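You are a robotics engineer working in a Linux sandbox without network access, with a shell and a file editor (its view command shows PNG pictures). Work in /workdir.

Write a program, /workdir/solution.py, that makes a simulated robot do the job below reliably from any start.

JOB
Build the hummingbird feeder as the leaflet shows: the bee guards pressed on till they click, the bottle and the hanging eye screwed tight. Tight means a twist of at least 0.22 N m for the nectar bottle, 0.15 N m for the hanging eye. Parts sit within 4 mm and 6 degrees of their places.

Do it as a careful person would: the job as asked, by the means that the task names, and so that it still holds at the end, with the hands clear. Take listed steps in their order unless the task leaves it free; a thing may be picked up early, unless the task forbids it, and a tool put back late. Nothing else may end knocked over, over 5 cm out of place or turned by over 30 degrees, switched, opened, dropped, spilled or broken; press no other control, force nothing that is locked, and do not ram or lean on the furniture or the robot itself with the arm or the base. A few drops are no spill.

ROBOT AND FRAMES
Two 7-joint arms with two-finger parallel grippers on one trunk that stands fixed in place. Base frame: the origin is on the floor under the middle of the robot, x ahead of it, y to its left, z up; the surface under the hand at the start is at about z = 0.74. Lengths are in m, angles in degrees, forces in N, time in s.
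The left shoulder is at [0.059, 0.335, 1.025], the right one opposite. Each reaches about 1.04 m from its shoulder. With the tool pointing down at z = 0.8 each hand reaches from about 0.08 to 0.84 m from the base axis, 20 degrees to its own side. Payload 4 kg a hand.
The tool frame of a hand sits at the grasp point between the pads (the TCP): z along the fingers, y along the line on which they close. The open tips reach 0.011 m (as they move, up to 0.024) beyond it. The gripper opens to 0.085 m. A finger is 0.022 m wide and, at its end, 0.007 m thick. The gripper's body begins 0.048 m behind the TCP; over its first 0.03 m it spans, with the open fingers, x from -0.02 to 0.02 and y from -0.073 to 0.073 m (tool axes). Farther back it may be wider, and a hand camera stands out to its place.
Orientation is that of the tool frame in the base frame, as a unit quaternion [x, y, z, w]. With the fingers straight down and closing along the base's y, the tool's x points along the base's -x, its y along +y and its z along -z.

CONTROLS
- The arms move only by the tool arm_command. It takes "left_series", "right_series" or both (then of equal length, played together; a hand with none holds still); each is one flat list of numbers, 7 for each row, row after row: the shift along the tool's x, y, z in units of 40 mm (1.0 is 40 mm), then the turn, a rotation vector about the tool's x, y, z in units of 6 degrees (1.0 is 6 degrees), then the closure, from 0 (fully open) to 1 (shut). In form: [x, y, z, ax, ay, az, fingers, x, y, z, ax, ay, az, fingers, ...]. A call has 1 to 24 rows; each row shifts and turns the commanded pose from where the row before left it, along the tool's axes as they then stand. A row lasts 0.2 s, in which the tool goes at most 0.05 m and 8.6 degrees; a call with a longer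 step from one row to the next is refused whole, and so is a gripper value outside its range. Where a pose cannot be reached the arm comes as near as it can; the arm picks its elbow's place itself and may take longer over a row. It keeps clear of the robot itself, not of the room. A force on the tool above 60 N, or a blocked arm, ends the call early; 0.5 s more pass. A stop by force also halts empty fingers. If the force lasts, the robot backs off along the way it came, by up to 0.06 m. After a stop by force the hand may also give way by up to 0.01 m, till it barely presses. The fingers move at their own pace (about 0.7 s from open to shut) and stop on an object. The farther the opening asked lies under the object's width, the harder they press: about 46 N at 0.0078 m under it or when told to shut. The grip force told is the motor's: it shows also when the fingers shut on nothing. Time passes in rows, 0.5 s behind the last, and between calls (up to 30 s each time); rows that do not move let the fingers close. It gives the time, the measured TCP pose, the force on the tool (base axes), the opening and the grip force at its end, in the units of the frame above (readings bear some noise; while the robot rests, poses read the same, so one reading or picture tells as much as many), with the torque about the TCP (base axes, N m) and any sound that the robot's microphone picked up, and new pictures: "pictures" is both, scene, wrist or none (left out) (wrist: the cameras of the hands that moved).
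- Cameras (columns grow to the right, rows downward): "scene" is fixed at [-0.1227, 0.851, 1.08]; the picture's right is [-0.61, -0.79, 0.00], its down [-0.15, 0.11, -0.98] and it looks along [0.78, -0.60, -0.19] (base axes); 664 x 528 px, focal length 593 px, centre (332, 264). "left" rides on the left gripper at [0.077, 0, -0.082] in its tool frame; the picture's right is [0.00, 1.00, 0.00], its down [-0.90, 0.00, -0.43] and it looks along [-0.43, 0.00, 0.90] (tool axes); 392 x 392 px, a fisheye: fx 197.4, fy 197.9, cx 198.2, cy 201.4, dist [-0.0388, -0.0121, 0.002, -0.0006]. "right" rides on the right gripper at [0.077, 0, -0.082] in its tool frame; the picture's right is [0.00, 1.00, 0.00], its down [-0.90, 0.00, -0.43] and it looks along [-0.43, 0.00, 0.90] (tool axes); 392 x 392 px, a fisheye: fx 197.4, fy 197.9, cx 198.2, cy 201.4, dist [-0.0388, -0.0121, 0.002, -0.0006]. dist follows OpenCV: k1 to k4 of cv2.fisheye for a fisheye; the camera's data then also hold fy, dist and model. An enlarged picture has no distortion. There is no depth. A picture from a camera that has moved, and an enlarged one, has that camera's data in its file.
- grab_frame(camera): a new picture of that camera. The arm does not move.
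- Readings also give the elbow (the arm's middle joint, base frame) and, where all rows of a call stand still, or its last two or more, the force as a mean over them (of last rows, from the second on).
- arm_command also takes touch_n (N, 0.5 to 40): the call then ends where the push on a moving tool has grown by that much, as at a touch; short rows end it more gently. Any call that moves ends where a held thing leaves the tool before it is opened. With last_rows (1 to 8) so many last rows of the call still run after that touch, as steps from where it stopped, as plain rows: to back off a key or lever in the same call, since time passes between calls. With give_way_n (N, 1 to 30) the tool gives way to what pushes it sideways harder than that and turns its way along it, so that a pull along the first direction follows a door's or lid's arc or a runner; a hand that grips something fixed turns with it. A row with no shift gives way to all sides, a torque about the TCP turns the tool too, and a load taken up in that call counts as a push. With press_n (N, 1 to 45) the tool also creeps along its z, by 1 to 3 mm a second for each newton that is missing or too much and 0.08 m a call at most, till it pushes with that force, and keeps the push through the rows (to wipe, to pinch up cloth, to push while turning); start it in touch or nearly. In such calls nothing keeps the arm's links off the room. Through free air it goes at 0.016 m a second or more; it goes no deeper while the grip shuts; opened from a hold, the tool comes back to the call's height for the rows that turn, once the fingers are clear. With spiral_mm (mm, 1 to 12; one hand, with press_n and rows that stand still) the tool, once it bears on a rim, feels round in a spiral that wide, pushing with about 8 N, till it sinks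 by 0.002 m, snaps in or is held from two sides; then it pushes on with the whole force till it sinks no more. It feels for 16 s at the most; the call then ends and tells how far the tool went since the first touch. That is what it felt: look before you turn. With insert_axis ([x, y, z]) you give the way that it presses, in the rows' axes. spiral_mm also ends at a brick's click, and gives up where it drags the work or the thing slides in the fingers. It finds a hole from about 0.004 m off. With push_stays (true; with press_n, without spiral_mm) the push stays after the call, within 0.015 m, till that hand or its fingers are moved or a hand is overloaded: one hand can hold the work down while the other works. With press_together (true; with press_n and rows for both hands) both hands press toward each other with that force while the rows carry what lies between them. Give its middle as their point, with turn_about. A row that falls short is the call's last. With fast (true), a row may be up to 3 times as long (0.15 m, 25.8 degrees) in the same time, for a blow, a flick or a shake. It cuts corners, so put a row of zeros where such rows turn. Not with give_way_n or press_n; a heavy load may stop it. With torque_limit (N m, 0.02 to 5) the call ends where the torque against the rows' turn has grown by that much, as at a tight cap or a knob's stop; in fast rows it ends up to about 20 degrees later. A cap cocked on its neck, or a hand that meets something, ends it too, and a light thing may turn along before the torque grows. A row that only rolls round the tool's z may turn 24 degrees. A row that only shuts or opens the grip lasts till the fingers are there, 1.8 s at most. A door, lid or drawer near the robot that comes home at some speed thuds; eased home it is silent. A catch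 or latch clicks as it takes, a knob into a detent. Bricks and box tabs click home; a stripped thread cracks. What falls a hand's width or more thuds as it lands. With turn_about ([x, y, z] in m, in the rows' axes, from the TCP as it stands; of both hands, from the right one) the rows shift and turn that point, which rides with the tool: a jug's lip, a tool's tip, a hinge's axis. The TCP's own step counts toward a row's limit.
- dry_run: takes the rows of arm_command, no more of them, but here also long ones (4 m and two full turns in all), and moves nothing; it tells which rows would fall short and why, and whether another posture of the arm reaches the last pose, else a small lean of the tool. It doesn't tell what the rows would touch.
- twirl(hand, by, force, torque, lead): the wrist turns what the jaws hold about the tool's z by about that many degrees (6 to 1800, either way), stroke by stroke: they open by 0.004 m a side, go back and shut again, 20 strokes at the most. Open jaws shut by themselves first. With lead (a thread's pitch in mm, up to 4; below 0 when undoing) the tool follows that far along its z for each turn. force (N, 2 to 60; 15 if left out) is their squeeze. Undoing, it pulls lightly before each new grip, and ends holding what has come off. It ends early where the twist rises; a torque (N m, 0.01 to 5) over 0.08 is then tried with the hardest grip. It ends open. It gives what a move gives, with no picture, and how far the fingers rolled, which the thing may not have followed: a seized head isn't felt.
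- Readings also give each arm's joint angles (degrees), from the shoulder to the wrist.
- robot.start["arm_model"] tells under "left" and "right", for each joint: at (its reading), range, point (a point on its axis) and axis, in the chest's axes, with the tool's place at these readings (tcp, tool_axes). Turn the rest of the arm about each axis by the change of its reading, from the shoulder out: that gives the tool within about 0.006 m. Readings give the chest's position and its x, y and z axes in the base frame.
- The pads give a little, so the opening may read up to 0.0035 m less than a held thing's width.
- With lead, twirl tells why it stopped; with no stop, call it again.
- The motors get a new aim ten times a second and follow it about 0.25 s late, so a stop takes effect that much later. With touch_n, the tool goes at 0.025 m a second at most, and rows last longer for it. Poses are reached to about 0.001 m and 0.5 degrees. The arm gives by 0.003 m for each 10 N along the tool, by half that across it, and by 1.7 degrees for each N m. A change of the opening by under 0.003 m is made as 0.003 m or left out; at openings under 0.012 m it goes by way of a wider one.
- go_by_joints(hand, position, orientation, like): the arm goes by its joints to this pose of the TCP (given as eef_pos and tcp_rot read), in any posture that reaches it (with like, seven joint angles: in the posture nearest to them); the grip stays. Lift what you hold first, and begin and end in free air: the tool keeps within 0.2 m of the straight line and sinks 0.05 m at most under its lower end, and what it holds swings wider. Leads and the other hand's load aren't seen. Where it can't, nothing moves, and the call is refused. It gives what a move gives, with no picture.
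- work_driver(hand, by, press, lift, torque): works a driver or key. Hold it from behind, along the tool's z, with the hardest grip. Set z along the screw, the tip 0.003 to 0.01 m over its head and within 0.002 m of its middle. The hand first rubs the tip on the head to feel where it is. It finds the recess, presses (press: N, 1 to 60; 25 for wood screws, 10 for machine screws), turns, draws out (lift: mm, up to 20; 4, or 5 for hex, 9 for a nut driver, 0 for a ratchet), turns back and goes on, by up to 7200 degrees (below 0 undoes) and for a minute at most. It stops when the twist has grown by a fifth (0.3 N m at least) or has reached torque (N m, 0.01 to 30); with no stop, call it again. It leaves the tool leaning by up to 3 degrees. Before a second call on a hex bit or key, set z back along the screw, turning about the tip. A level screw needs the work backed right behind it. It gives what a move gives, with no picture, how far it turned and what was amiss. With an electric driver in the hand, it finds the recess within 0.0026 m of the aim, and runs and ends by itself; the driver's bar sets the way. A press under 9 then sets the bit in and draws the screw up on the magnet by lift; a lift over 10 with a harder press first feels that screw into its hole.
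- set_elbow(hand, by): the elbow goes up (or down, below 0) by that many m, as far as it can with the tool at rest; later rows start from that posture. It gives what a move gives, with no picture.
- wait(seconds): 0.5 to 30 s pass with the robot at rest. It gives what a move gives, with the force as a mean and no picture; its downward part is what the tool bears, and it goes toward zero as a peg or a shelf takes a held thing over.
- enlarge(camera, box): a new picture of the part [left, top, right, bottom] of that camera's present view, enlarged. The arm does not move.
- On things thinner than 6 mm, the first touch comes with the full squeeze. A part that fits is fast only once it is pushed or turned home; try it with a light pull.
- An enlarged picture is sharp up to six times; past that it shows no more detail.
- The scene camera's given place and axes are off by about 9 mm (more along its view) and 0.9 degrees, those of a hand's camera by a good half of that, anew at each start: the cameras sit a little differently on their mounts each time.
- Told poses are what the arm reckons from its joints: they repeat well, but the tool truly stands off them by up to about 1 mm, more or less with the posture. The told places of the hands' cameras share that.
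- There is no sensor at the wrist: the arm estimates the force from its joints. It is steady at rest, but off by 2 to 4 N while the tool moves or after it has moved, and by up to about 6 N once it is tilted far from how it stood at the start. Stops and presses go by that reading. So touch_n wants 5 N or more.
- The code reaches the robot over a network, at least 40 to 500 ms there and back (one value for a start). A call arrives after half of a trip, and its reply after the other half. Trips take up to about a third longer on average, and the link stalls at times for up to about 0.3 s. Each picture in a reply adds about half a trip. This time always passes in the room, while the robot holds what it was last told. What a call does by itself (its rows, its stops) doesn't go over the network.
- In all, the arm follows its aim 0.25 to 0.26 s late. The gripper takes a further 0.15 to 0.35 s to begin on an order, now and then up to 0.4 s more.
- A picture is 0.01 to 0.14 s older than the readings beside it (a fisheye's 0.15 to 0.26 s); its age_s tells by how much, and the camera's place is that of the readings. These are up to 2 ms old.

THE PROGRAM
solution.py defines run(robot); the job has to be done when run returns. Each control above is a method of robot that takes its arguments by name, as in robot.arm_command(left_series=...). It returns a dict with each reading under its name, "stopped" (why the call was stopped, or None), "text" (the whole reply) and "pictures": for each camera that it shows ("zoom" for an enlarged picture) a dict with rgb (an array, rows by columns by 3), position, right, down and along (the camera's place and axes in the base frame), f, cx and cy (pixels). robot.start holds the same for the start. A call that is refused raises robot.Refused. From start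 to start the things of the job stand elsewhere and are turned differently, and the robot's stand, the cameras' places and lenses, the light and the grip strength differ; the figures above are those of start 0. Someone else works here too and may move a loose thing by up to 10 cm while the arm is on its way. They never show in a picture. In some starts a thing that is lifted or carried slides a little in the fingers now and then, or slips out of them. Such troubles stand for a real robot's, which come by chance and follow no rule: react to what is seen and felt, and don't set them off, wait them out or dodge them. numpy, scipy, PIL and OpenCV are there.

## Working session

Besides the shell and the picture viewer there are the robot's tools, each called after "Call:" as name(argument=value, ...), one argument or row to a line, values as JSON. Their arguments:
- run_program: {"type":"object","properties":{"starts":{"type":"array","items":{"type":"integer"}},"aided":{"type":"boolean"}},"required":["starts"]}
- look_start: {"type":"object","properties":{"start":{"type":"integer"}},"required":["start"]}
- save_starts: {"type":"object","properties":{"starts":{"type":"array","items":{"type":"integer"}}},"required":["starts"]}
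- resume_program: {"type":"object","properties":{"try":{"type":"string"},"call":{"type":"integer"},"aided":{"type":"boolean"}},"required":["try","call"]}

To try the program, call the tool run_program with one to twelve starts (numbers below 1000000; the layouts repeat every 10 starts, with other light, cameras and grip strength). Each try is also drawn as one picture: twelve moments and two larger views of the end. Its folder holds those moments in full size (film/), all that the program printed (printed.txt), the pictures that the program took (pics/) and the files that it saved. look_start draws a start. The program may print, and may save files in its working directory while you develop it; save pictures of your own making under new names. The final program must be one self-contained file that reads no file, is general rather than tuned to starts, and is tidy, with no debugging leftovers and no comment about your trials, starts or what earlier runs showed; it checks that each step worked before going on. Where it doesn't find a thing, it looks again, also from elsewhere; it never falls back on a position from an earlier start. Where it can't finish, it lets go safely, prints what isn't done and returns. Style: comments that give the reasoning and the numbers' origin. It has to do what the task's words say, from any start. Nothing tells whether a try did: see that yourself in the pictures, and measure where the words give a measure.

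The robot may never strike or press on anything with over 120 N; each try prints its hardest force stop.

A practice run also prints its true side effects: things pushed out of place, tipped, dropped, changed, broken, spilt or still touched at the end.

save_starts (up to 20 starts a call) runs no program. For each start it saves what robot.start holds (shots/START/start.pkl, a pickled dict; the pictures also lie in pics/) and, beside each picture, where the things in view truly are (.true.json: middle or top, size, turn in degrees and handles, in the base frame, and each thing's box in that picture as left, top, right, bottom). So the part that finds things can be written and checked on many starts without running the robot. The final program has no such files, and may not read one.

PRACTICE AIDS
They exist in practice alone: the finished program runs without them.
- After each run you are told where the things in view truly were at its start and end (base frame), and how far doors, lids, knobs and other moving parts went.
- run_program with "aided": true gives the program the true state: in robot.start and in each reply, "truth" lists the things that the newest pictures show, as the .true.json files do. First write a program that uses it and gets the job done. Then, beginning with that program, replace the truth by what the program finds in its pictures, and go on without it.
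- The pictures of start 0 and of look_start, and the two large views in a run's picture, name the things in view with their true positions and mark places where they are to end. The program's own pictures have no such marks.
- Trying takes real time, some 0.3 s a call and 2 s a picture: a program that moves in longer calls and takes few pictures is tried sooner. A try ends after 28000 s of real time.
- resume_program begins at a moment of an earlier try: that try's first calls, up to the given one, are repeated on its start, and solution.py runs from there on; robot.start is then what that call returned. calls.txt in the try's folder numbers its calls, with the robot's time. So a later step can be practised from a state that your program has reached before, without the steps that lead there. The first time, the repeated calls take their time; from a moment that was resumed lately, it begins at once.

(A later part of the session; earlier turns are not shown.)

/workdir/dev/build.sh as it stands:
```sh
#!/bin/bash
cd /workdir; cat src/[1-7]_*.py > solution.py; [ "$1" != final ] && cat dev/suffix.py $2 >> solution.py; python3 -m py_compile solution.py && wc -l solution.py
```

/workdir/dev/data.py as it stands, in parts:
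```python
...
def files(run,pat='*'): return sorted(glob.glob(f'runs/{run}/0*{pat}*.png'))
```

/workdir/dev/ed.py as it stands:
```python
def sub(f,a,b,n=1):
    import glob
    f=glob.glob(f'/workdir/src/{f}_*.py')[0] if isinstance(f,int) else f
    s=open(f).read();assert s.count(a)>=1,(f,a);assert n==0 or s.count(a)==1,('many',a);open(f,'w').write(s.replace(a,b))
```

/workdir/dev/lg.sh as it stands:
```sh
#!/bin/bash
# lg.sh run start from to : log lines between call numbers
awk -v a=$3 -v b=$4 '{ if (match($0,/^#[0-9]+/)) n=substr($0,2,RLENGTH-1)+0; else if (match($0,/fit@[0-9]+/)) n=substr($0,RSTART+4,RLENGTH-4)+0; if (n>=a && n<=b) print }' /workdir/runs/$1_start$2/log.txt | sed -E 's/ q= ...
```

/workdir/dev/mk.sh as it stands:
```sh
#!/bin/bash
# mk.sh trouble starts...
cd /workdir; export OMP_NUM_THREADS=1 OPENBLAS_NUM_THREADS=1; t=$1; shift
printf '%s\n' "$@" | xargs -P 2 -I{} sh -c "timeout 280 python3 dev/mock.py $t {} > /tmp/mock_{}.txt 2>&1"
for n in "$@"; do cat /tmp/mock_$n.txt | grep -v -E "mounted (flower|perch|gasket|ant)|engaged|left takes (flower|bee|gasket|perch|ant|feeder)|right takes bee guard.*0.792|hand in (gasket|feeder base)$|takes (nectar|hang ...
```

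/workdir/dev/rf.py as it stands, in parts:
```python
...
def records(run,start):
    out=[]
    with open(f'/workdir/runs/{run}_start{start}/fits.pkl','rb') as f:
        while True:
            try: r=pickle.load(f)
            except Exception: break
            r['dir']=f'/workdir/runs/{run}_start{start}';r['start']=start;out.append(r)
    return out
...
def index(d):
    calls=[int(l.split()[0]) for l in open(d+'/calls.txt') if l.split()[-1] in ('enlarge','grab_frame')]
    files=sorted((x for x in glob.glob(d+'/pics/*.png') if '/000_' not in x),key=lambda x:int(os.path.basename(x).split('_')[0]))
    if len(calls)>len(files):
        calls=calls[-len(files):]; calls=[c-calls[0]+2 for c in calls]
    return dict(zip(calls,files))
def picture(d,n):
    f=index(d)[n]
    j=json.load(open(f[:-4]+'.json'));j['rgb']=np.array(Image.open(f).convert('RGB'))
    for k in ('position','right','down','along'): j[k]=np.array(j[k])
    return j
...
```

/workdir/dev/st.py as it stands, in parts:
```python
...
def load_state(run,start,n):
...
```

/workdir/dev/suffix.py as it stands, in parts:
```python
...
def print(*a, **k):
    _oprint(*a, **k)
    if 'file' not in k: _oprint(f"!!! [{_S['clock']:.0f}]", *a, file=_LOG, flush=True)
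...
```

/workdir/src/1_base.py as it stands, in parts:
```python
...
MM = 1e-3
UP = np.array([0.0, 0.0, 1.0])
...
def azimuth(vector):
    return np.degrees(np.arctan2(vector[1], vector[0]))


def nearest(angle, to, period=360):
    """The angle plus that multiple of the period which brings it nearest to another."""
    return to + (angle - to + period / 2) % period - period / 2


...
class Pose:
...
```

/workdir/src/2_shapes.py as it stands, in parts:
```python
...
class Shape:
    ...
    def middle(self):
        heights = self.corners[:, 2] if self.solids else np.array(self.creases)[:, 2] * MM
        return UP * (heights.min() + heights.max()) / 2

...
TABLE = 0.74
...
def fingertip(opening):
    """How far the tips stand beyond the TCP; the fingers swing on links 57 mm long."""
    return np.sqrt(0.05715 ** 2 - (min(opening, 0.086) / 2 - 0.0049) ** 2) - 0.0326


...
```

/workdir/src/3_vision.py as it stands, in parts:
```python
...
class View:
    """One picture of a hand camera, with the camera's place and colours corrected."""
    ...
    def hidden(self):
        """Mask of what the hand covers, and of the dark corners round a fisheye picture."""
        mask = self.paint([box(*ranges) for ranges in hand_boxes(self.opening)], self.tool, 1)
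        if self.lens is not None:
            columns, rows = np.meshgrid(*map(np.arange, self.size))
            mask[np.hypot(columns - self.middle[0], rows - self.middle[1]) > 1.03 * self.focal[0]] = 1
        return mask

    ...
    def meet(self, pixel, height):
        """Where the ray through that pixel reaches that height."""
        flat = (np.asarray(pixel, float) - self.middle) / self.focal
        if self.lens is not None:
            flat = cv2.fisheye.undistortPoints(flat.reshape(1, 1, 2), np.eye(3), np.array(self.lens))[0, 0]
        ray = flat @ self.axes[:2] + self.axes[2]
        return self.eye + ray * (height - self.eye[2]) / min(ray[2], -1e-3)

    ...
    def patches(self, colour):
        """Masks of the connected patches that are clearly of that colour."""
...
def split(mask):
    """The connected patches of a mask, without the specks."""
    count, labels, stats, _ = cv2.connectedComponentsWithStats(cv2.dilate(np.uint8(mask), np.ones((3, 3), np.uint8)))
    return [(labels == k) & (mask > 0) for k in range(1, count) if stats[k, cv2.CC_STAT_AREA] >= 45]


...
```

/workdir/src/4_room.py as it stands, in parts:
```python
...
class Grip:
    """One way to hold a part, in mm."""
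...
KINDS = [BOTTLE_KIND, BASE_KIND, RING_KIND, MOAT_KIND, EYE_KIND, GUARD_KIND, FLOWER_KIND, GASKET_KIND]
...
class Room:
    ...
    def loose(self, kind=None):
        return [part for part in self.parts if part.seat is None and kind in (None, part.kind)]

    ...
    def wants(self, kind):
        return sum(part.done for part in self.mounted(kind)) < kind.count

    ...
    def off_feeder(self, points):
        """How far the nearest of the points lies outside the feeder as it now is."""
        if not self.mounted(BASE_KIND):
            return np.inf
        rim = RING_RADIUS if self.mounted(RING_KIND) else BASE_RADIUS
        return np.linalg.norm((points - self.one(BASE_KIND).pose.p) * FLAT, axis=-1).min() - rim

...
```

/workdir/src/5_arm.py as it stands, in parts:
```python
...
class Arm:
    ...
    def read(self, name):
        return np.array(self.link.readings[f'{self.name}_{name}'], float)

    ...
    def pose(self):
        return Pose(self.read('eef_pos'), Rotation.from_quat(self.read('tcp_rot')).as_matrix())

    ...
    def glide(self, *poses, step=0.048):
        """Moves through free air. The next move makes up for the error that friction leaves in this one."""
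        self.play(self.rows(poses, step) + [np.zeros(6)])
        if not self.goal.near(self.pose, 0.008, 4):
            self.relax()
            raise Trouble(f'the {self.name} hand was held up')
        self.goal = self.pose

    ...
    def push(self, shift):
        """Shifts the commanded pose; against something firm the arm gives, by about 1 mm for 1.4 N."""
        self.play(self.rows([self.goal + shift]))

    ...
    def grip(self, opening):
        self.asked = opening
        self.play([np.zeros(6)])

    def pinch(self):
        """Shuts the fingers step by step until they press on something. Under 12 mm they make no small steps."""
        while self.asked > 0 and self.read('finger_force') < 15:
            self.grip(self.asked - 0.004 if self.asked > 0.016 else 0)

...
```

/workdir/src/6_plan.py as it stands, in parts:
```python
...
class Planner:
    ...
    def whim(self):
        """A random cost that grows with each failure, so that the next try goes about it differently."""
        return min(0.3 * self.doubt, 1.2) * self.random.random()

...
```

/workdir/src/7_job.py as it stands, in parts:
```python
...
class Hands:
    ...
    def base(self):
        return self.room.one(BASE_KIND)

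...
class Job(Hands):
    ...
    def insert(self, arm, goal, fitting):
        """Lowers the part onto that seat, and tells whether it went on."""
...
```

View /tmp/m1.png

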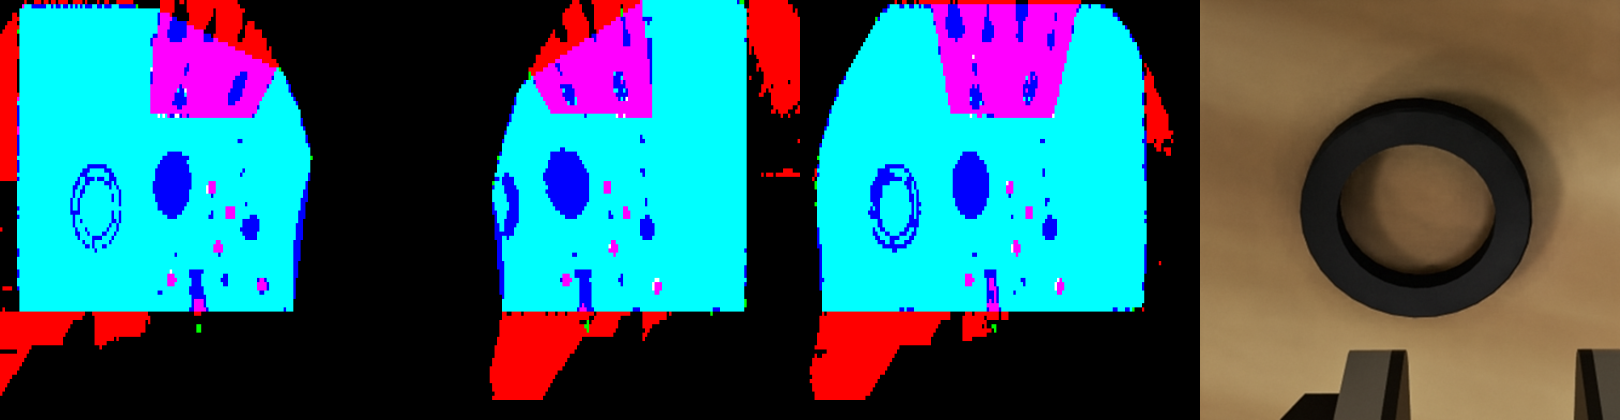

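```bash
cd /workdir; sed -n 120,130p runs/019_start86/calls.txt; wc -l runs/019_start86/calls.txt; ls runs/019_start86/pics/*.png | head -8; ls runs/019_start86/pics/*.png | wc -l; awk '$1>122 && ($NF=="enlarge"||$NF=="grab_frame")' runs/019_start86/calls.txt | wc -l
```

```text
120 183.5 s enlarge
121 184.2 s enlarge
122 185.1 s grab_frame
123 186.6 s wait
124 187.0 s grab_frame
125 187.4 s grab_frame
126 188.1 s dry_run
127 191.7 s arm_command
128 193.7 s arm_command
129 194.1 s enlarge
130 194.7 s enlarge
273 runs/019_start86/calls.txt
runs/019_start86/pics/147_left.png
runs/019_start86/pics/149_left.png
runs/019_start86/pics/150_right.png
runs/019_start86/pics/155_zoom.png
runs/019_start86/pics/156_zoom.png
runs/019_start86/pics/157_left.png
runs/019_start86/pics/158_zoom.png
runs/019_start86/pics/161_zoom.png
56
55
```

```bash
cd /workdir; python3 - <<'EOF'
s=open('dev/rf.py').read()
s=s.replace("calls=calls[-len(files):]; calls=","files=files[1:]; calls=calls[-len(files):]; calls=")
open('dev/rf.py','w').write(s)
EOF
python3 dev/rf.py 019 3 420 86:64 86:79 86:109
```

```text
(no output)
```

View /tmp/m1.png

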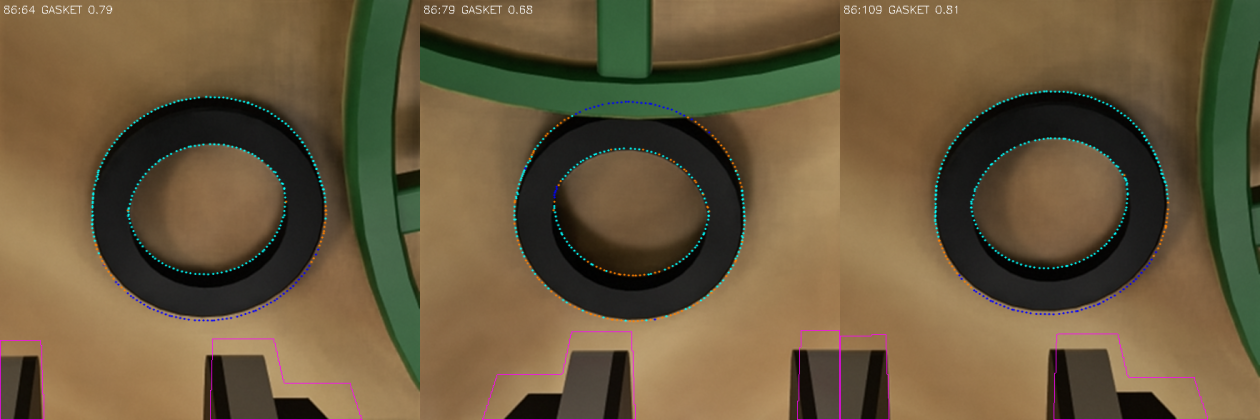

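```bash
cd /workdir; grep -H "!!!.*gasket" runs/01[0-8]*/log.txt | cut -c1-200 | grep -v 018_start86 | head -20; python3 - <<'EOF'
import glob,re
for f in sorted(glob.glob('/workdir/runs/01[2-8]*/log.txt')):
    L=[l for l in open(f) if l.startswith('#')]
    for a,b in zip(L,L[1:]):
        if 'fit_gasket' in a and 'take>close>feel' in a and re.search(r'w=(19|20)\.',a):
            z=lambda l: float(re.search(r'p=[-\d.]+,[-\d.]+,([\d.]+)',l).group(1))
            print(f.split('/')[3][-6:], z(a), round(z(b)-z(a),1), re.search(r'w=\S+ gf=\S+',b).group(0), end=' | ')
EOF
```

```text
runs/012_start51/log.txt:!!! [158] gasket: the gasket is not where it was seen
runs/012_start53/log.txt:!!! [186] gasket: the fingers missed the gasket
runs/012_start53/log.txt:!!! [211] gasket: the fingers missed the gasket
runs/012_start53/log.txt:!!! [234] gasket: the fingers missed the gasket
runs/012_start54/log.txt:!!! [143] gasket: the fingers missed the gasket
runs/012_start54/log.txt:!!! [160] gasket: the fingers missed the gasket
runs/012_start55/log.txt:!!! [130] gasket: the fingers missed the gasket
runs/012_start55/log.txt:!!! [147] gasket: the fingers missed the gasket
runs/012_start57/log.txt:!!! [272] gasket: the fingers missed the gasket
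runs/013_start60/log.txt:!!! [548] Not done: perch ring, gasket, flower, bee guard, nectar bottle, ant moat, hanging eye
runs/013_start63/log.txt:!!! [257] gasket: it does not sit right
runs/013_start63/log.txt:!!! [267] gasket: the gasket is not where it was seen
runs/013_start63/log.txt:!!! [400] gasket: it cannot be brought to the feeder
runs/013_start63/log.txt:!!! [553] gasket: it cannot be brought to the feeder
runs/013_start63/log.txt:!!! [689] gasket: it cannot be brought to the feeder
runs/013_start63/log.txt:!!! [845] gasket: it cannot be brought to the feeder
runs/013_start63/log.txt:!!! [993] gasket: it cannot be brought to the feeder
runs/013_start63/log.txt:!!! [1136] gasket: it cannot be brought to the feeder
runs/013_start63/log.txt:!!! [1263] gasket: it cannot be brought to the feeder
runs/013_start63/log.txt:!!! [1279] Not done: gasket, flower, bee guard, nectar bottle, ant moat, hanging eye
tart50 766.9 0.2 w=10.4 gf=23 | tart51 768.0 1.1 w=6.8 gf=8 | tart52 765.5 0.4 w=10.8 gf=31 | tart53 766.6 2.4 w=6.4 gf=8 | tart53 768.2 0.9 w=5.6 gf=9 | tart53 768.4 2.0 w=4.0 gf=0 | tart53 766.3 0.8 w=10.4 gf=32 | tart54 767.5 3.2 w=4.8 gf=5 | tart54 766.2 3.6 w=5.6 gf=4 | tart54 766.3 0.3 w=10.3 gf=25 | tart55 767.4 2.5 w=5.6 gf=5 | tart55 764.9 0.1 w=4.0 gf=0 | tart55 766.8 -0.1 w=11.2 gf=31 | tart56 765.8 0.0 w=11.2 gf=41 | tart57 767.4 2.1 w=6.5 gf=5 | tart57 766.1 0.3 w=11.2 gf=23 | tart58 765.3 0.0 w=11.2 gf=29 | tart59 764.9 1.2 w=11.2 gf=22 | tart61 765.1 0.1 w=10.8 gf=25 | tart62 765.6 0.3 w=10.8 gf=28 | tart63 764.5 0.2 w=10.3 gf=22 | tart64 764.9 0.1 w=10.9 gf=20 | tart65 765.5 0.4 w=11.3 gf=41 | tart67 764.8 -0.2 w=10.1 gf=34 | tart68 764.6 0.1 w=10.8 gf=23 | tart69 765.6 -0.1 w=11.2 gf=18 | tart70 766.0 -0.2 w=10.8 gf=21 | tart71 766.3 0.3 w=11.0 gf=22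 | tart72 767.4 0.0 w=10.8 gf=38 | tart73 766.6 -0.2 w=10.3 gf=25 | tart74 766.5 0.0 w=11.2 gf=36 | tart75 766.8 0.1 w=10.8 gf=20 | tart76 766.5 -0.1 w=11.0 gf=42 | tart76 766.3 0.9 w=10.3 gf=32 | tart76 766.6 0.2 w=10.6 gf=31 | tart76 766.7 0.2 w=10.6 gf=33 | tart76 766.9 0.1 w=11.0 gf=28 | tart76 766.1 0.7 w=11.0 gf=24 | tart76 766.0 0.0 w=10.6 gf=31 | tart76 766.5 0.1 w=10.6 gf=32 | tart76 766.9 0.0 w=10.3 gf=31 | tart77 766.5 0.3 w=11.2 gf=33 | tart78 765.6 0.2 w=10.4 gf=24 | tart79 767.7 2.3 w=4.8 gf=0 | tart79 767.1 0.5 w=10.5 gf=25 | tart80 767.0 0.7 w=10.9 gf=29 | tart82 766.2 0.0 w=10.9 gf=22 | tart83 766.9 0.3 w=11.1 gf=22 | tart84 766.1 0.3 w=11.2 gf=28 | tart85 766.2 0.5 w=11.2 gf=44 | tart86 765.9 0.5 w=11.3 gf=26 | tart87 767.5 -0.2 w=11.2 gf=27 | tart88 766.1 0.4 w=11.2 gf=26 | tart89 766.2 0.3 w=11.3 gf=22 | tart90 766.8 0.0 w=10.8 gf=34 | tart91 766.1 1.3 w=9.9 gf=30 | 
```

```bash
cd /workdir; dev/lg.sh 021 91 4 26 150 | grep -v "^   fit.*recognise" | head -24; python3 - <<'EOF'
import sys; sys.path.insert(0,'/workdir/dev')
from PIL import Image
import rf
I=rf.index('/workdir/runs/021_start91')
ns=[n for n in I if n<=12][-2:]+[n for n in I if 142<n<=153][-2:]
print(ns)
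im=Image.new('RGB',(400*4,400))
for k,n in enumerate(ns): im.paste(Image.open(I[n]).resize((400,400)),(400*k,0))
im.save('/tmp/m1.png')
EOF
```

```text
#5 [208] rescue>stray>overlook>GO l n=5 p=604.9,264.3,959.6 yaw=-49 tilt=25.2 F=1.3,-1.2,-0.1 Tz=-0.04 w=44.8 gf=0  
#6 [209] rescue>stray>overlook>grip l n=1 p=605.0,264.3,959.6 yaw=-49 tilt=25.2 F=1.3,-1.1,-0.1 Tz=-0.03 w=84.8 gf=0  
   fit@7 locate RING s=0.90 n=704 c=628.0,238.5,754.5 lean=0 yaw=-18.5 moved=0.3,-1.0,0.0 TRUE d=0.0,0.5,-0.5 z=0.755 tilt=0 dyaw=1
#12 [213] rescue>stray>go>glide l n=6 p=557.6,296.2,844.3 yaw=-45 tilt=4.8 F=0.0,-1.4,0.3 Tz=0.09 w=84.8 gf=0  
   STRAY flower 529.5,290.5,779.0 TRUE ([0.563, 0.29, 0.76], 2)
   PLUCK left side=-75 tilt=0 z=0.795 cost=0.00 -> 625,425,740
#15 [216] rescue>pluck>pick_up>close>GO l n=7 p=528.9,290.8,855.4 yaw=-75 tilt=0.2 F=0.7,-0.9,0.5 Tz=-0.05 w=48.9 gf=0  
#16 [219] rescue>pluck>pick_up>close>feel l n=13 p=528.9,290.0,794.9 yaw=-75 tilt=0.2 F=1.5,-0.2,0.0 Tz=0.23 w=48.9 gf=0  
#17 [221] rescue>pluck>pick_up>close>pinch>grip l n=1 p=528.9,290.1,795.2 yaw=-75 tilt=0.2 F=1.5,-0.2,-0.1 Tz=0.22 w=44.8 gf=0  
#18 [222] rescue>pluck>pick_up>close>pinch>grip l n=1 p=528.9,290.1,795.2 yaw=-75 tilt=0.2 F=1.5,-0.1,-0.1 Tz=0.23 w=40.7 gf=0  
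#19 [223] rescue>pluck>pick_up>close>pinch>grip l n=1 p=528.9,290.1,795.2 yaw=-75 tilt=0.2 F=1.6,-0.1,-0.1 Tz=0.23 w=36.4 gf=0  
#20 [225] rescue>pluck>pick_up>close>pinch>grip l n=1 p=528.9,290.1,795.2 yaw=-75 tilt=0.2 F=1.6,-0.2,-0.1 Tz=0.23 w=32.3 gf=0  
#21 [226] rescue>pluck>pick_up>close>pinch>grip l n=1 p=528.9,290.1,795.2 yaw=-75 tilt=0.2 F=1.6,-0.2,-0.1 Tz=0.23 w=28.4 gf=0  
#22 [227] rescue>pluck>pick_up>close>pinch>grip l n=1 p=528.9,290.1,795.2 yaw=-75 tilt=0.2 F=1.5,-0.2,0.0 Tz=0.24 w=24.4 gf=0  
#23 [228] rescue>pluck>pick_up>close>pinch>grip l n=1 p=528.9,290.1,795.2 yaw=-75 tilt=0.2 F=1.7,-0.1,0.0 Tz=0.23 w=20.4 gf=0  
#24 [230] rescue>pluck>pick_up>close>pinch>grip l n=1 p=528.9,290.1,795.2 yaw=-75 tilt=0.2 F=1.6,-0.1,-0.1 Tz=0.23 w=16.4 gf=0  
#25 [231] rescue>pluck>pick_up>close>pinch>grip l n=1 p=528.9,290.1,795.2 yaw=-75 tilt=0.2 F=1.6,-0.2,0.1 Tz=0.23 w=12.5 gf=0  
#26 [232] rescue>pluck>pick_up>close>pinch>grip l n=1 p=528.9,290.1,795.2 yaw=-75 tilt=0.2 F=1.7,-0.1,0.0 Tz=0.22 w=0.0 gf=33  
!!! [232] flower: the fingers missed the flower
[9, 10, 150, 151]
```

View /tmp/m1.png

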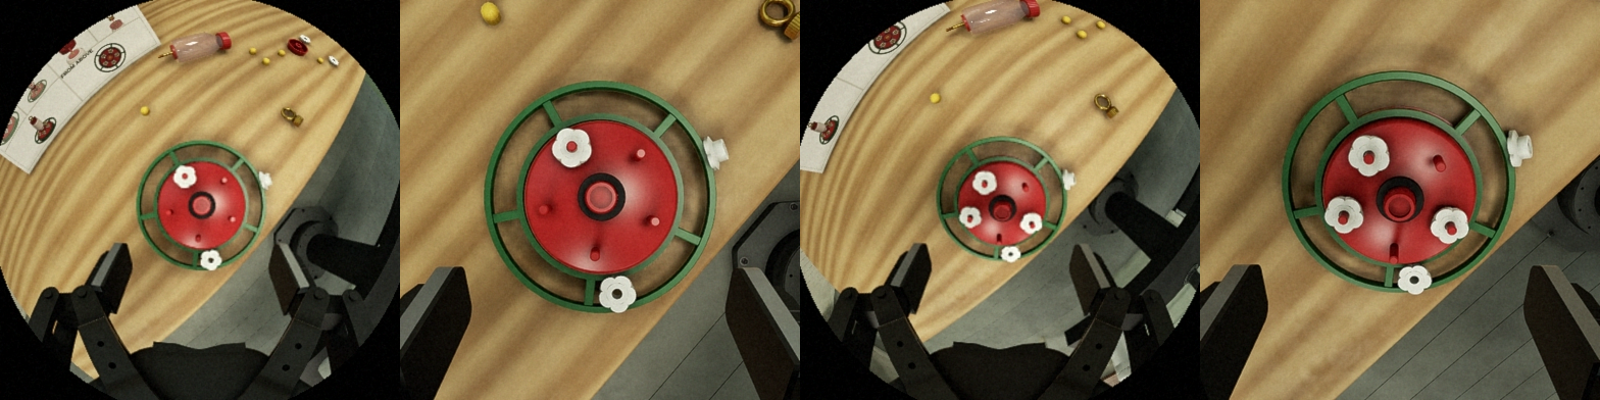

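```bash
cd /workdir; grep -n "def tint" -A32 src/3_vision.py; grep -n "^def split" -A10 src/3_vision.py; python3 - <<'EOF'
import sys; sys.path.insert(0,'/workdir/dev')
from PIL import Image
import rf, numpy as np, pickle, glob
I=rf.index('/workdir/runs/021_start91')
R=rf.records('021',91)
print([n for n in I if n<30], R[0]['gains'])
n=[n for n in I if n>12][0]
v=rf.View(rf.picture('/workdir/runs/021_start91',n),rf.Pose(np.zeros(3)),0.085,np.zeros(6),R[0]['gains'])
v.hidden[:]=0
m=np.any(list(v.patches('white')),axis=0)
im=np.hstack([v.picture['rgb'],np.dstack([m*255]*3).astype(np.uint8)])
Image.fromarray(im).resize((800,400)).save('/tmp/m1.png')
EOF
```

```text
63:    def tint(self, colour):
64-        """How well each pixel fits that colour: about 0 on wood, about 1 on the part."""
65-        if colour not in self.tints:
66-            # (redness, yellowness): wood (0.21, 0.48), white (0.05, 0.1), red (over 0.8, 0.05),
67-            # yellow and brass (0.3, over 1), green (under -0.2, 0.4), the bottle's wall (0.3, 0.15).
68-            a, b, rgb = self.redness, self.yellowness, self.smooth
69-            tint = {
70-                'red': lambda: (a - 0.4 * b - 0.15) / 0.5,
71-                'yellow': lambda: (b + 1.5 * np.minimum(a, 0) - 0.58) / 0.5,
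72-                'green': lambda: (0.15 - a) / 0.35,
73-                'white': lambda: (0.44 - np.hypot(a - 0.05, b - 0.08)) / 0.3 * ramp(rgb[..., 2], 25, 45),
74-                'black': lambda: np.log(100 / (rgb[..., 0] + 8)) / 0.7,
75-                'clear': lambda: (0.42 - b) / 0.2,
76-                'wood': lambda: (0.24 - np.hypot(a - 0.22, (b - 0.52) * 0.8)) / 0.1,
77-                'shade': lambda: np.log(rgb @ [0.5, 1, 1] + 50) / 0.1,
78-            }[colour]().astype(np.float32)
79-            self.tints[colour] = tint if colour in ('shade', 'black') else np.clip(tint, -0.2, 1.6)
80-        return self.tints[colour]
81-
82-    def patches(self, colour):
83-        """Masks of the connected patches that are clearly of that colour."""
84-        a, b = self.redness, self.yellowness
85-        mask = {
86-            'red': lambda: self.tint('red') > 0.7,
87-            'yellow': lambda: self.tint('yellow') > 0.5,
88-            'green': lambda: (a < -0.02) & (b > 0.25),
89-            'white': lambda: (self.tint('white') > 0.85) & (a < 0.15) & (self.smooth[..., 0] > 60),
90-            'black': lambda: (self.tint('black') > 0.6) & (np.abs(a) < 0.25) & (b < 0.36),
91-            'clear': lambda: (b < 0.3) & (a > 0.14) & (a < 0.7),
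92-        }[colour]() & (self.hidden == 0)
93-        mask = mask.astype(np.uint8)
94-        if colour == 'clear':   # the blurred rim of every red thing has this colour too
95-            mask = cv2.morphologyEx(mask, cv2.MORPH_OPEN, np.ones((4, 4), np.uint8))
117:def split(mask):
118-    """The connected patches of a mask, without the specks."""
119-    count, labels, stats, _ = cv2.connectedComponentsWithStats(cv2.dilate(np.uint8(mask), np.ones((3, 3), np.uint8)))
120-    return [(labels == k) & (mask > 0) for k in range(1, count) if stats[k, cv2.CC_STAT_AREA] >= 45]
121-
122-
123-def pick(image, pixels):
124-    """The image's values at the nearest pixels."""
125-    column = np.clip(np.rint(pixels[..., 0]).astype(int), 0, image.shape[1] - 1)
126-    row = np.clip(np.rint(pixels[..., 1]).astype(int), 0, image.shape[0] - 1)
127-    return image[row, column]
[2, 3, 7, 8, 9, 10, 13] [0.85637626 0.88083654 0.9125284 ]
```

View /tmp/m1.png

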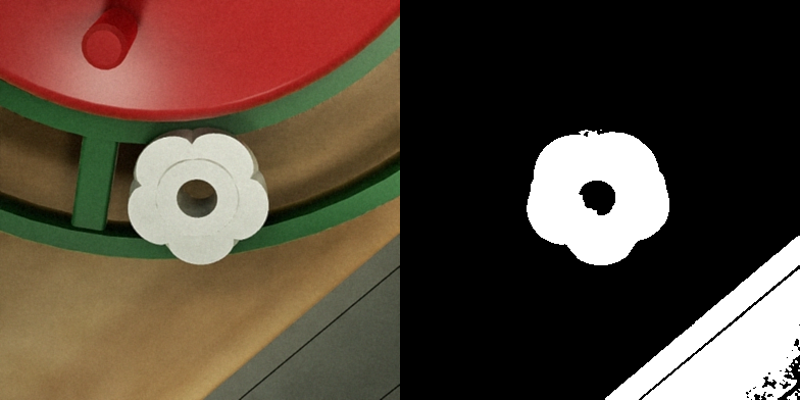

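```bash
cd /workdir; export OMP_NUM_THREADS=1 OPENBLAS_NUM_THREADS=1; cat dev/ed.py; cat > dev/yaws.py <<'EOF'
import sys,glob,re; sys.path.insert(0,'/workdir/dev')
import rf, numpy as np
for run in sys.argv[1:]:
  for d in sorted(glob.glob(f'/workdir/runs/{run}_start*')):
    s=d.split('start')[1]; out={}
    for r in rf.records(run,s):
        T=r.get('truth')
        if not T: continue
        b=[t for t in T if t['name']=='feeder base']
        if not b: continue
        b=b[0]
        F=[t for t in T if t['name']=='feeder flower' and abs(t['centre'][2]-0.777)<0.002]
        G=[t for t in T if t['name']=='perch ring' and abs(t['centre'][2]-0.755)<0.002]
        if len(F)==5 and G:
            F.sort(key=lambda t:(rf.azimuth(np.array(t['centre'])-b['centre'])-b['yaw']+18+36)%360)
            st=re.search(r'fit_\w+',r['chain']).group(0)[4:8]
            out[st]=' '.join(f"{rf.nearest(t['yaw']-b['yaw'],0,72):.0f}" for t in G+F)
    print(s,' | '.join(f'{k}: {v}' for k,v in out.items() if k!='moat'))
EOF
python3 dev/yaws.py 013 015 018
```

```text
def sub(f,a,b,n=1):
    import glob
    f=glob.glob(f'/workdir/src/{f}_*.py')[0] if isinstance(f,int) else f
    s=open(f).read();assert s.count(a)>=1,(f,a);assert n==0 or s.count(a)==1,('many',a);open(f,'w').write(s.replace(a,b))
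58 flow: 0 0 0 0 -1 0 | guar: 0 0 0 0 -2 -1 | bott: 0 0 0 0 -2 -1 | eye: 1 1 1 0 -1 0
59 flow: 0 0 2 0 0 0 | guar: 0 0 2 0 -1 0 | bott: 1 0 3 0 0 1 | eye: 1 0 2 0 0 1
60 Traceback (most recent call last):
  File "/workdir/dev/yaws.py", line 16, in <module>
    st=re.search(r'fit_\w+',r['chain']).group(0)[4:8]
       ^^^^^^^^^^^^^^^^^^^^^^^^^^^^^^^^^^^^^^
AttributeError: 'NoneType' object has no attribute 'group'
```

```bash
cd /workdir; export OMP_NUM_THREADS=1 OPENBLAS_NUM_THREADS=1; sed -i "s/st=re.search(r'fit_\\\\w+',r\['chain'\]).group(0)\[4:8\]/m=re.search(r'fit_\\\\w+',r['chain']); st=m.group(0)[4:8] if m else 'moat'/" dev/yaws.py; python3 dev/yaws.py 013 015 018 | grep eye; cat /tmp/t4.py | head -30
```

```text
58 flow: 0 0 0 0 -1 0 | guar: 0 0 0 0 -2 -1 | bott: 0 0 0 0 -2 -1 | eye: 1 1 1 0 -1 0
59 flow: 0 0 2 0 0 0 | guar: 0 0 2 0 -1 0 | bott: 1 0 3 0 0 1 | eye: 1 0 2 0 0 1
61 flow: 0 -1 0 -1 -1 0 | guar: 0 -1 0 -1 -1 0 | bott: 1 -1 0 0 0 0 | eye: 1 0 1 0 0 0
64 flow: -2 -1 -2 -1 0 -2 | guar: -1 0 -1 -1 1 -1 | bott: -1 0 0 0 2 -1 | eye: -1 0 -1 -1 1 -2
65 flow: 0 0 1 0 0 -1 | guar: 0 -1 0 0 0 -1 | bott: 1 0 1 1 1 0 | eye: 1 0 1 1 1 0
67 flow: -1 1 0 0 0 0 | guar: 0 1 0 1 0 1 | bott: 1 1 0 1 1 1 | eye: 1 2 1 2 1 1
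69 flow: 1 0 0 0 0 0 | guar: 1 -1 0 -1 -1 0 | bott: 3 0 1 0 1 1 | eye: 2 -1 0 0 0 0
70 flow: -1 0 0 0 0 0 | guar: -2 -1 0 0 0 0 | bott: -1 0 0 0 0 0 | eye: -1 0 0 0 -1 0
71 flow: 1 0 0 0 0 0 | guar: 1 0 0 0 0 0 | bott: 1 0 0 0 0 -1 | eye: 1 1 0 1 0 0
72 flow: 0 1 1 -1 0 1 | guar: 0 0 1 -1 0 1 | bott: 2 1 1 -4 3 -6 | eye: 2 1 1 -4 3 -6
73 flow: -1 0 -1 -1 0 -1 | guar: -1 0 -1 -1 -1 -1 | bott: -1 0 -1 -1 -1 -1 | eye: -1 0 -1 -1 -1 -1
74 flow: -2 0 -1 0 0 -1 | guar: -2 -1 -2 -1 -1 -2 | bott: 0 0 -1 0 0 -1 | eye: 0 0 -1 0 0 -1
75 flow: -1 1 0 0 -1 -1 | guar: -1 1 0 0 -1 -1 | bott: -2 0 0 -1 -2 -1 | eye: 0 1 1 0 -1 0
77 flow: 1 1 0 0 0 1 | guar: 1 0 0 0 0 1 | bott: 1 1 0 0 0 1 | eye: 2 1 0 0 1 1
78 flow: 1 0 1 1 1 1 | guar: 0 -1 1 0 -2 -1 | bott: 0 -1 0 0 -1 -1 | eye: 2 0 1 1 0 0
79 flow: -2 -1 -1 0 0 0 | guar: -1 0 0 1 1 1 | bott: -1 0 0 1 0 0 | eye: -1 -1 0 1 0 0
88 flow: 0 0 0 0 -1 1 | guar: 0 1 0 0 0 1 | bott: 1 0 0 0 0 1 | eye: 1 0 0 0 1 1
import sys; sys.path[:0]=['/workdir/dev','/workdir']
from st import *
import re,time
rng=np.random.default_rng(0); fails=0;N=0;noanchor=0;D=[]
for f in sorted(glob.glob('/workdir/runs/015_start*/state_*'))[::3]:
    m=re.search(r'(\d+)_start(\d+)/state_(\d+)_(\w+)',f)
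    if m[4] in('fit_ring',): continue
    j=load_state(m[1],int(m[2]),int(m[3])); R=j.room
    if not R.mounted(RING_KIND): continue
    g=j.plan.anchor(j.left,BOTTLE_KIND if R.mounted(BOTTLE_KIND) else BASE_KIND)
    if g is None: noanchor+=1; print('no anchor',m[0],len(R.mounted(FLOWER_KIND)),len(R.mounted(GUARD_KIND))); continue
    for az in (0,90,180,270):
        N+=1
        try: D.append(np.linalg.norm(j.plan.refuge(g.tool,j.base.pose.p+0.083*level(az+20))))
        except Trouble: fails+=1; print('no refuge',m[0],az)
print(N,fails,noanchor,np.percentile(D,[5,50,95,100]).round(3))
```

```bash
cd /workdir; export OMP_NUM_THREADS=1 OPENBLAS_NUM_THREADS=1; awk '/^#[0-9]+/{n=$1} /^!!!|^=== fit_(bottle|moat)/{print n,$0}' runs/015_start72/log.txt | cut -c1-150; python3 - <<'EOF'
import sys,re; sys.path.insert(0,'/workdir/dev')
import rf, numpy as np
last=None
for r in rf.records('015',72):
    T=r.get('truth')
    if not T or 'fit_bottle' not in r['chain']: continue
    b=[t for t in T if t['name']=='feeder base']
    F=[t for t in T if t['name']=='feeder flower' and abs(t['centre'][2]-0.777)<0.002]
    if b and len(F)==5:
        b=b[0]; s=' '.join(f"{rf.nearest(t['yaw']-b['yaw'],0,72):.0f}" for t in F)
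        if (s,b['yaw'])!=last: print(r['n'],r['chain'][-45:],b['yaw'],b['centre'],s)
        last=(s,b['yaw'])
EOF
```

```text
#343 === fit_bottle after call 343 at 414 s
#409 === fit_moat after call 411 at 513 s
#569 !!! [767] The feeder is built.
347 e>screw_on>put_on>fetch>take>confirm>identify 77.0 [0.703, 0.265, 0.767] 1 0 -1 1 1
381 step>fit_bottle>screw_on>run_down>locate 69.0 [0.703, 0.264, 0.767] 1 0 -1 1 1
385 step>fit_bottle>screw_on>run_down>locate 68.0 [0.703, 0.265, 0.767] 1 0 -1 1 1
387 step>fit_bottle>screw_on>run_down>locate 50.0 [0.705, 0.266, 0.767] 2 4 -3 2 -5
410 step>fit_bottle>screw_on>check>track>locate 42.0 [0.711, 0.263, 0.767] 1 3 -4 1 -6
```

```bash
cd /workdir; dev/lg.sh 015 72 376 390 170; dev/lg.sh 015 73 1 2000 170 | grep -A12 "run_down>locate\|locate RING" | grep -B6 -A1 "hold_feeder" | grep -v "^--" | head -12
```

```text
#376 [468] run_down>regrip>grip l n=1 p=702.7,263.6,886.2 yaw=-124 tilt=0.1 F=0.2,1.4,0.4 Tz=0.27 w=71.6 gf=0  
#377 [471] run_down>regrip>roll l n=8 p=703.5,264.6,886.8 yaw=56 tilt=-0.1 F=0.3,1.2,-1.2 Tz=-0.02 w=71.6 gf=0  
#378 [473] run_down>regrip>grip l n=1 p=703.5,264.6,886.7 yaw=56 tilt=-0.0 F=0.7,0.5,-0.9 Tz=-0.01 w=57.6 gf=38  
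#379 [474] run_down>regrip>push l n=1 p=703.5,264.6,886.7 yaw=56 tilt=-0.0 F=-0.2,0.3,3.3 Tz=0.02 w=57.6 gf=38  
#380 [476] run_down>wind>roll l n=3 p=703.3,263.7,886.1 yaw=-12 tilt=-0.2 F=0.1,2.2,2.7 Tz=0.06 w=57.6 gf=38  
   fit@381 locate RING s=0.97 n=445 c=703.2,265.1,754.5 lean=0 yaw=-21.1 moved=0.2,-0.4,0.0 TRUE d=0.2,0.1,-0.5 z=0.755 tilt=0 dyaw=-0
#382 [478] run_down>wind>roll l n=6 p=703.0,263.4,885.9 yaw=-42 tilt=0.0 F=-0.2,1.1,2.8 Tz=0.07 w=57.6 gf=38  
   fit@383 locate RING s=0.98 n=448 c=703.4,265.4,754.5 lean=0 yaw=-21.1 moved=0.2,0.4,0.0 TRUE d=0.4,0.4,-0.5 z=0.755 tilt=0 dyaw=-0
#384 [480] run_down>wind>roll l n=6 p=703.5,264.0,885.8 yaw=-73 tilt=-0.1 F=-2.6,4.4,4.0 Tz=0.14 w=57.6 gf=38  
   fit@385 locate RING s=0.99 n=450 c=704.1,266.2,754.5 lean=0 yaw=-22.0 moved=0.7,0.8,0.0 TRUE d=0.1,0.2,-0.5 z=0.755 tilt=0 dyaw=0
#386 [482] run_down>wind>roll l n=6 p=704.3,264.8,885.3 yaw=-102 tilt=0.3 F=0.1,4.7,0.7 Tz=0.16 w=57.6 gf=38  
   fit@387 locate RING s=0.99 n=457 c=704.2,267.1,754.5 lean=0 yaw=-37.1 moved=0.1,0.8,0.0 TRUE d=1.2,1.1,-0.5 z=0.755 tilt=0 dyaw=-0
#388 [484] run_down>regrip>grip l n=1 p=703.7,264.1,883.0 yaw=-102 tilt=0.3 F=-0.2,4.1,-2.5 Tz=0.19 w=71.6 gf=0  
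#389 [488] run_down>regrip>roll l n=8 p=703.4,264.5,885.6 yaw=78 tilt=-0.2 F=-0.4,2.8,-0.7 Tz=0.08 w=71.6 gf=0  
#390 [490] run_down>regrip>grip l n=1 p=703.3,264.1,886.5 yaw=77 tilt=-0.2 F=-0.7,2.6,-0.7 Tz=0.04 w=57.6 gf=38  
   fit@100 locate RING s=0.97 n=502 c=747.7,214.1,754.5 lean=0 yaw=-147.2 moved=1.2,0.5,0.0 TRUE d=-0.3,0.1,-0.5 z=0.755 tilt=0 dyaw=1
   fit@101 fit_ring RING s=0.97 n=515 c=747.8,214.1,754.5 lean=0 yaw=-147.2 moved=0.1,0.0,0.0 TRUE d=-0.2,0.1,-0.5 z=0.755 tilt=0 dyaw=1
   fit@101 fit_ring POSTS s=0.93 n=76 c=747.6,214.4,792.0 lean=0 yaw=-2.7 moved=-0.1,0.3,0.0 TRUE d=-0.4,0.4,25.0 z=0.767 tilt=0 dyaw=0
=== fit_gasket after call 101 at 170 s
   fit@102 locate RING s=0.98 n=498 c=747.8,214.1,754.5 lean=0 yaw=-147.2 moved=-0.0,-0.0,0.0 TRUE d=-0.2,0.1,-0.5 z=0.755 tilt=0 dyaw=1
#104 [174] draw_near>hold_feeder>close>GO l n=4 p=743.5,215.0,846.6 yaw=-10 tilt=20.0 F=0.6,-1.6,1.2 Tz=0.20 w=34.3 gf=0  
#105 [177] draw_near>hold_feeder>close>feel l n=9 p=743.9,215.5,807.6 yaw=-10 tilt=20.2 F=-0.3,-1.6,1.8 Tz=0.22 w=34.3 gf=0  
#106 [178] draw_near>hold_feeder>close>grip l n=1 p=743.8,215.1,808.2 yaw=-10 tilt=20.2 F=0.8,-1.3,1.6 Tz=0.09 w=25.5 gf=26  
#107 [181] draw_near>glide l n=9 p=687.6,225.1,808.0 yaw=-10 tilt=20.2 F=-0.7,-1.9,1.6 Tz=0.04 w=25.5 gf=25  
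   fit@452 locate RING s=0.99 n=455 c=698.0,224.8,754.5 lean=0 yaw=-172.8 moved=-0.3,-0.9,0.0 TRUE d=1.0,-0.2,-0.5 z=0.755 tilt=0 dyaw=0
#453 [712] run_down>regrip>grip l n=1 p=697.4,224.5,885.2 yaw=-107 tilt=0.5 F=-0.8,-0.5,1.2 Tz=0.22 w=71.5 gf=0  
#454 [716] run_down>regrip>roll l n=8 p=698.0,225.7,886.0 yaw=73 tilt=-0.5 F=0.6,-1.1,2.0 Tz=-0.04 w=71.5 gf=0  
```

```bash
cd /workdir; grep -n "^def fingertip" -A8 src/2_shapes.py; cd dev; python3 - <<'EOF'
from ed import sub
sub(4,"""    give: float = 4     # the opening may read this much under the width, as the pads or the part give
""","""    give: float = 4     # the opening may read this much under the width, as the pads or the part give
    gauged: bool = False   # the depth has to be exact, so it is measured from a touch of the table
""")
sub(4,"""# Taken by its wall the gasket stays round, but it hugs the inner finger until the neck strips it off.
""","""# Taken by its wall the gasket stays round. The fingers have to get under the middle of that wall, or they
# ride up on it, and yet leave 2 mm of it free to go over the neck when the inner one lands there.
""")
sub(4,"""                   Grip(6, 3.8, 10.5, 20, 4.5, 13.9, tilts=(0,)), carry=Grip(6, 3.3, 39.8, 50, 17, tilts=(0,), give=23))""",
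"""                   Grip(6, 4, 10.5, 20, 4.5, 13.9, tilts=(0,), gauged=True),
                   carry=Grip(6, 4, 39.8, 50, 17, tilts=(0,), give=23))""")
sub(4,"""            pixel = np.array(cv2.minEnclosingCircle(cv2.findNonZero(np.uint8(patch)))[0])
            if patch.sum() > least and self.off_feeder(view.meet(pixel, TABLE + 0.015)) < shape.radius + 0.006:
                return pixel
""","""            pixel, radius = cv2.minEnclosingCircle(cv2.findNonZero(np.uint8(patch)))
            # The floor beyond the table's edge can look white or black, but it runs out of the picture.
            if patch.sum() > max(least, patch[1:-1, 1:-1].sum()) or patch.sum() < least or radius > 2.5 * shape.radius * scale:
                continue
            if self.off_feeder(view.meet(np.array(pixel), TABLE + 0.015)) < shape.radius + 0.006:
                return np.array(pixel)
""".replace("if patch.sum() > max(least, patch[1:-1, 1:-1].sum()) or patch.sum() < least or radius > 2.5 * shape.radius * scale:",
"if not least < patch.sum() == patch[2:-2, 2:-2].sum() or radius > 2.5 * shape.radius * scale:"))
sub(7,"""        if grasp.grip.tight is None:
            arm.pinch()
""","""        if grasp.grip.gauged:
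            self.gauge(grasp)
        if grasp.grip.tight is None:
            arm.pinch()
""")
sub(7,"""    def let_go(self, arm):
""","""    def gauge(self, grasp):
        \"\"\"Sets the fingertips' height from a touch of the table, as told poses are off by up to 1 mm.\"\"\"
        arm, tool = grasp.arm, grasp.tool
        gap = tool.p[2] - fingertip(arm.opening) - grasp.part.floor
        arm.push(-UP * (gap + 0.004))
        tool += UP * (arm.pose.p[2] + gap - self.plan.whim() * MM - tool.p[2])
        for above in (0.004, 0.0015, 0):   # the last steps go one way, as a joint that reverses sticks
            arm.glide(tool + UP * above)

    def let_go(self, arm):
""")
EOF
cd ..; grep -n "carry" src/*.py | cut -c1-160; grep -E "fit_gasket.*close>(feel|grip)" runs/01[58]*/log.txt | grep -A1 -E "w=(49|50)\." | sed -E 's/ q=[-0-9,]+//; s/fit_[a-z]+>//; s/step>//; s/put_on>//; s/fetch>//; s/ T=[-0-9.,]+//' | cut -c1-170 | head -12
```

```text
105:def fingertip(opening):
106-    """How far the tips stand beyond the TCP; the fingers swing on links 57 mm long."""
107-    return np.sqrt(0.05715 ** 2 - (min(opening, 0.086) / 2 - 0.0049) ** 2) - 0.0326
108-
109-
110-def hand_boxes(opening):
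111-    """The fingers, their links and the palm at that opening, as (x, y, z) ranges in mm in the tool's frame."""
112-    y, z = opening / 2 / MM, fingertip(opening) / MM
113-    finger = [((-11, 11), (y + 0.5, y + 7.5), (z - 38, z)),
src/4_room.py:45:    carry: Grip = None    # takes the place of the upright grip for a move across the table
src/4_room.py:63:                   carry=Grip(6, 4, 39.8, 50, 17, tilts=(0,), give=23))
src/6_plan.py:96:            grip = part.kind.carry if more_tilts and part.kind.carry else part.kind.upright
runs/015_start73/log.txt:#119 [204] take>close>feel r n=13 p=595.0,-28.8,768.0 yaw=105 tilt=32.1 F=-2.3,1.0,-1.2 w=49.5 gf=0  
runs/015_start73/log.txt:#120 [206] take>close>grip r n=1 p=595.5,-27.8,768.6 yaw=105 tilt=32.1 F=-1.8,0.8,-0.1 w=20.9 gf=15  
--
runs/015_start78/log.txt:#90 [106] take>close>feel l n=13 p=552.8,388.3,765.5 yaw=-0 tilt=-0.1 F=-1.5,0.5,0.8 w=49.9 gf=0  
runs/015_start78/log.txt:#91 [108] take>close>grip l n=1 p=552.9,388.4,765.9 yaw=-0 tilt=0.0 F=-1.7,0.0,0.6 w=21.2 gf=19  
--
runs/018_start83/log.txt:#138 [242] take>close>feel r n=13 p=596.6,-27.5,767.3 yaw=120 tilt=32.2 F=-0.9,-1.5,0.9 w=50.5 gf=0  
runs/018_start83/log.txt:#139 [244] take>close>grip r n=1 p=596.7,-27.3,768.5 yaw=120 tilt=31.8 F=-0.8,-1.6,2.8 w=21.6 gf=14  
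```

```bash
cd /workdir; export OMP_NUM_THREADS=1 OPENBLAS_NUM_THREADS=1; dev/build.sh final; python3 - <<'EOF'
import sys; sys.path[:0]=['/workdir/dev','/workdir']
from st import *
j=load_state('015',80,567); R=j.room
print(j.base.pose.p.round(3), [(p.kind.name,p.middle.round(3),round(p.pose.lean),round(R.off_feeder(p.points),3)) for p in R.loose()], [k.name for k in KINDS if R.wants(k)])
EOF
```

```text
2196 solution.py
[0.698 0.26  0.74 ] [('nectar bottle', array([0.567, 0.663, 0.812]), 0, np.float64(0.293)), ('ant moat', array([0.707, 0.078, 0.75 ]), 0, np.float64(0.054)), ('hanging eye', array([0.625, 0.455, 0.761]), 0, np.float64(0.096)), ('bee guard', array([0.498, 0.055, 0.748]), 155, np.float64(0.174)), ('hanging eye', array([0.672, 0.321, 0.777]), 105, np.float64(-0.057))] ['nectar bottle', 'ant moat', 'hanging eye', 'bee guard']
```

```bash
cd /workdir; for f in runs/01[2358]_start*/log.txt; do awk -v f=$f '/^#[0-9]+/{last=$0} /^!!!.*(left the tool|slid in)/{split(f,a,"/"); match(last,/p=[-0-9.,]+/); p=substr(last,RSTART,RLENGTH); split(last,b," "); print a[2], b[1], substr(b[3],length(b[3])-34), p, substr($0,1,60)}' $f; done | cut -c1-170
```

```text
012_start50 #70 ring>put_on>line_up>travel>go>glide p=676.4,370.4,832.0 !!! [111] perch ring: stopped in row 5 (left hand): the held
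012_start50 #536 t_on>fetch>set_down>travel>go>glide p=617.7,-61.3,827.2 !!! [733] hanging eye: stopped in row 4 (right hand): the he
012_start51 #71 ring>put_on>line_up>travel>go>glide p=627.0,337.9,829.5 !!! [108] perch ring: it has slid in the fingers
012_start52 #426 w_on>put_on>line_up>travel>go>glide p=622.8,398.2,915.3 !!! [663] nectar bottle: stopped in row 5 (left hand): the h
013_start62 #377 w_on>put_on>line_up>travel>go>glide p=604.9,408.1,911.8 !!! [539] nectar bottle: stopped in row 5 (left hand): the h
013_start65 #100 step>fit_gasket>glide p=686.1,281.7,855.1 !!! [124] gasket: stopped in row 3 (left hand): the held thi
013_start65 #465 w_on>put_on>line_up>travel>go>glide p=646.0,144.4,892.1 !!! [596] hanging eye: stopped in row 6 (left hand): the hel
013_start68 #253 t_on>fetch>set_down>travel>go>glide p=615.2,-201.7,830.6 !!! [349] flower: stopped in row 8 (right hand): the held th
013_start68 #440 t_on>fetch>set_down>travel>go>glide p=672.5,-139.5,830.1 !!! [619] bee guard: stopped in row 8 (right hand): the held
015_start71 #566 w_on>put_on>line_up>travel>go>glide p=647.0,409.6,916.8 !!! [806] nectar bottle: stopped in row 16 (left hand): the 
015_start71 #685 t_on>fetch>set_down>travel>go>glide p=618.6,-11.8,826.9 !!! [1015] hanging eye: stopped in row 5 (right hand): the h
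015_start76 #251 sket>put_on>line_up>travel>go>glide p=459.7,327.5,1049.1 !!! [308] gasket: stopped in row 11 (left hand): the held th
015_start77 #543 w_on>put_on>line_up>travel>go>glide p=665.4,324.9,878.1 !!! [793] hanging eye: stopped in row 7 (left hand): the hel
015_start79 #93 gasket>put_on>fetch>take>close>grip p=533.5,434.0,770.0 !!! [124] gasket: stopped in row 1 (left hand): the held thi
018_start86 #114 >put_on>line_up>travel>_go>go>glide p=643.3,185.5,836.0 !!! [175] gasket: stopped in row 16 (left hand): the held th
```

```bash
cd /workdir; export OMP_NUM_THREADS=1 OPENBLAS_NUM_THREADS=1; dev/build.sh final; dev/mk.sh 0 2 | tail -3; sed -i "s/^_PDROP = .*/_PDROP = {'perch ring': 0.55, 'gasket': 0.25, 'flower': 0.08, 'bee guard': 0.1, 'nectar bottle': 0.4, 'ant moat': 0.2, 'hanging eye': 0.45}/" dev/chaos.py; dev/build.sh x dev/chaos.py; rm -rf bak/src_023; cp -r src bak/src_023
```

```text
2196 solution.py
   [646] MOCK left puts hanging eye [0.595 0.455 0.761] fall -0.0 lean 0
The feeder is built.
=== 2: clock 803 cpu 30 calls 563 pics 143 real 54; mounted 16 clicks 5 tight [np.float64(0.46), np.float64(0.56)]
2330 solution.py
```

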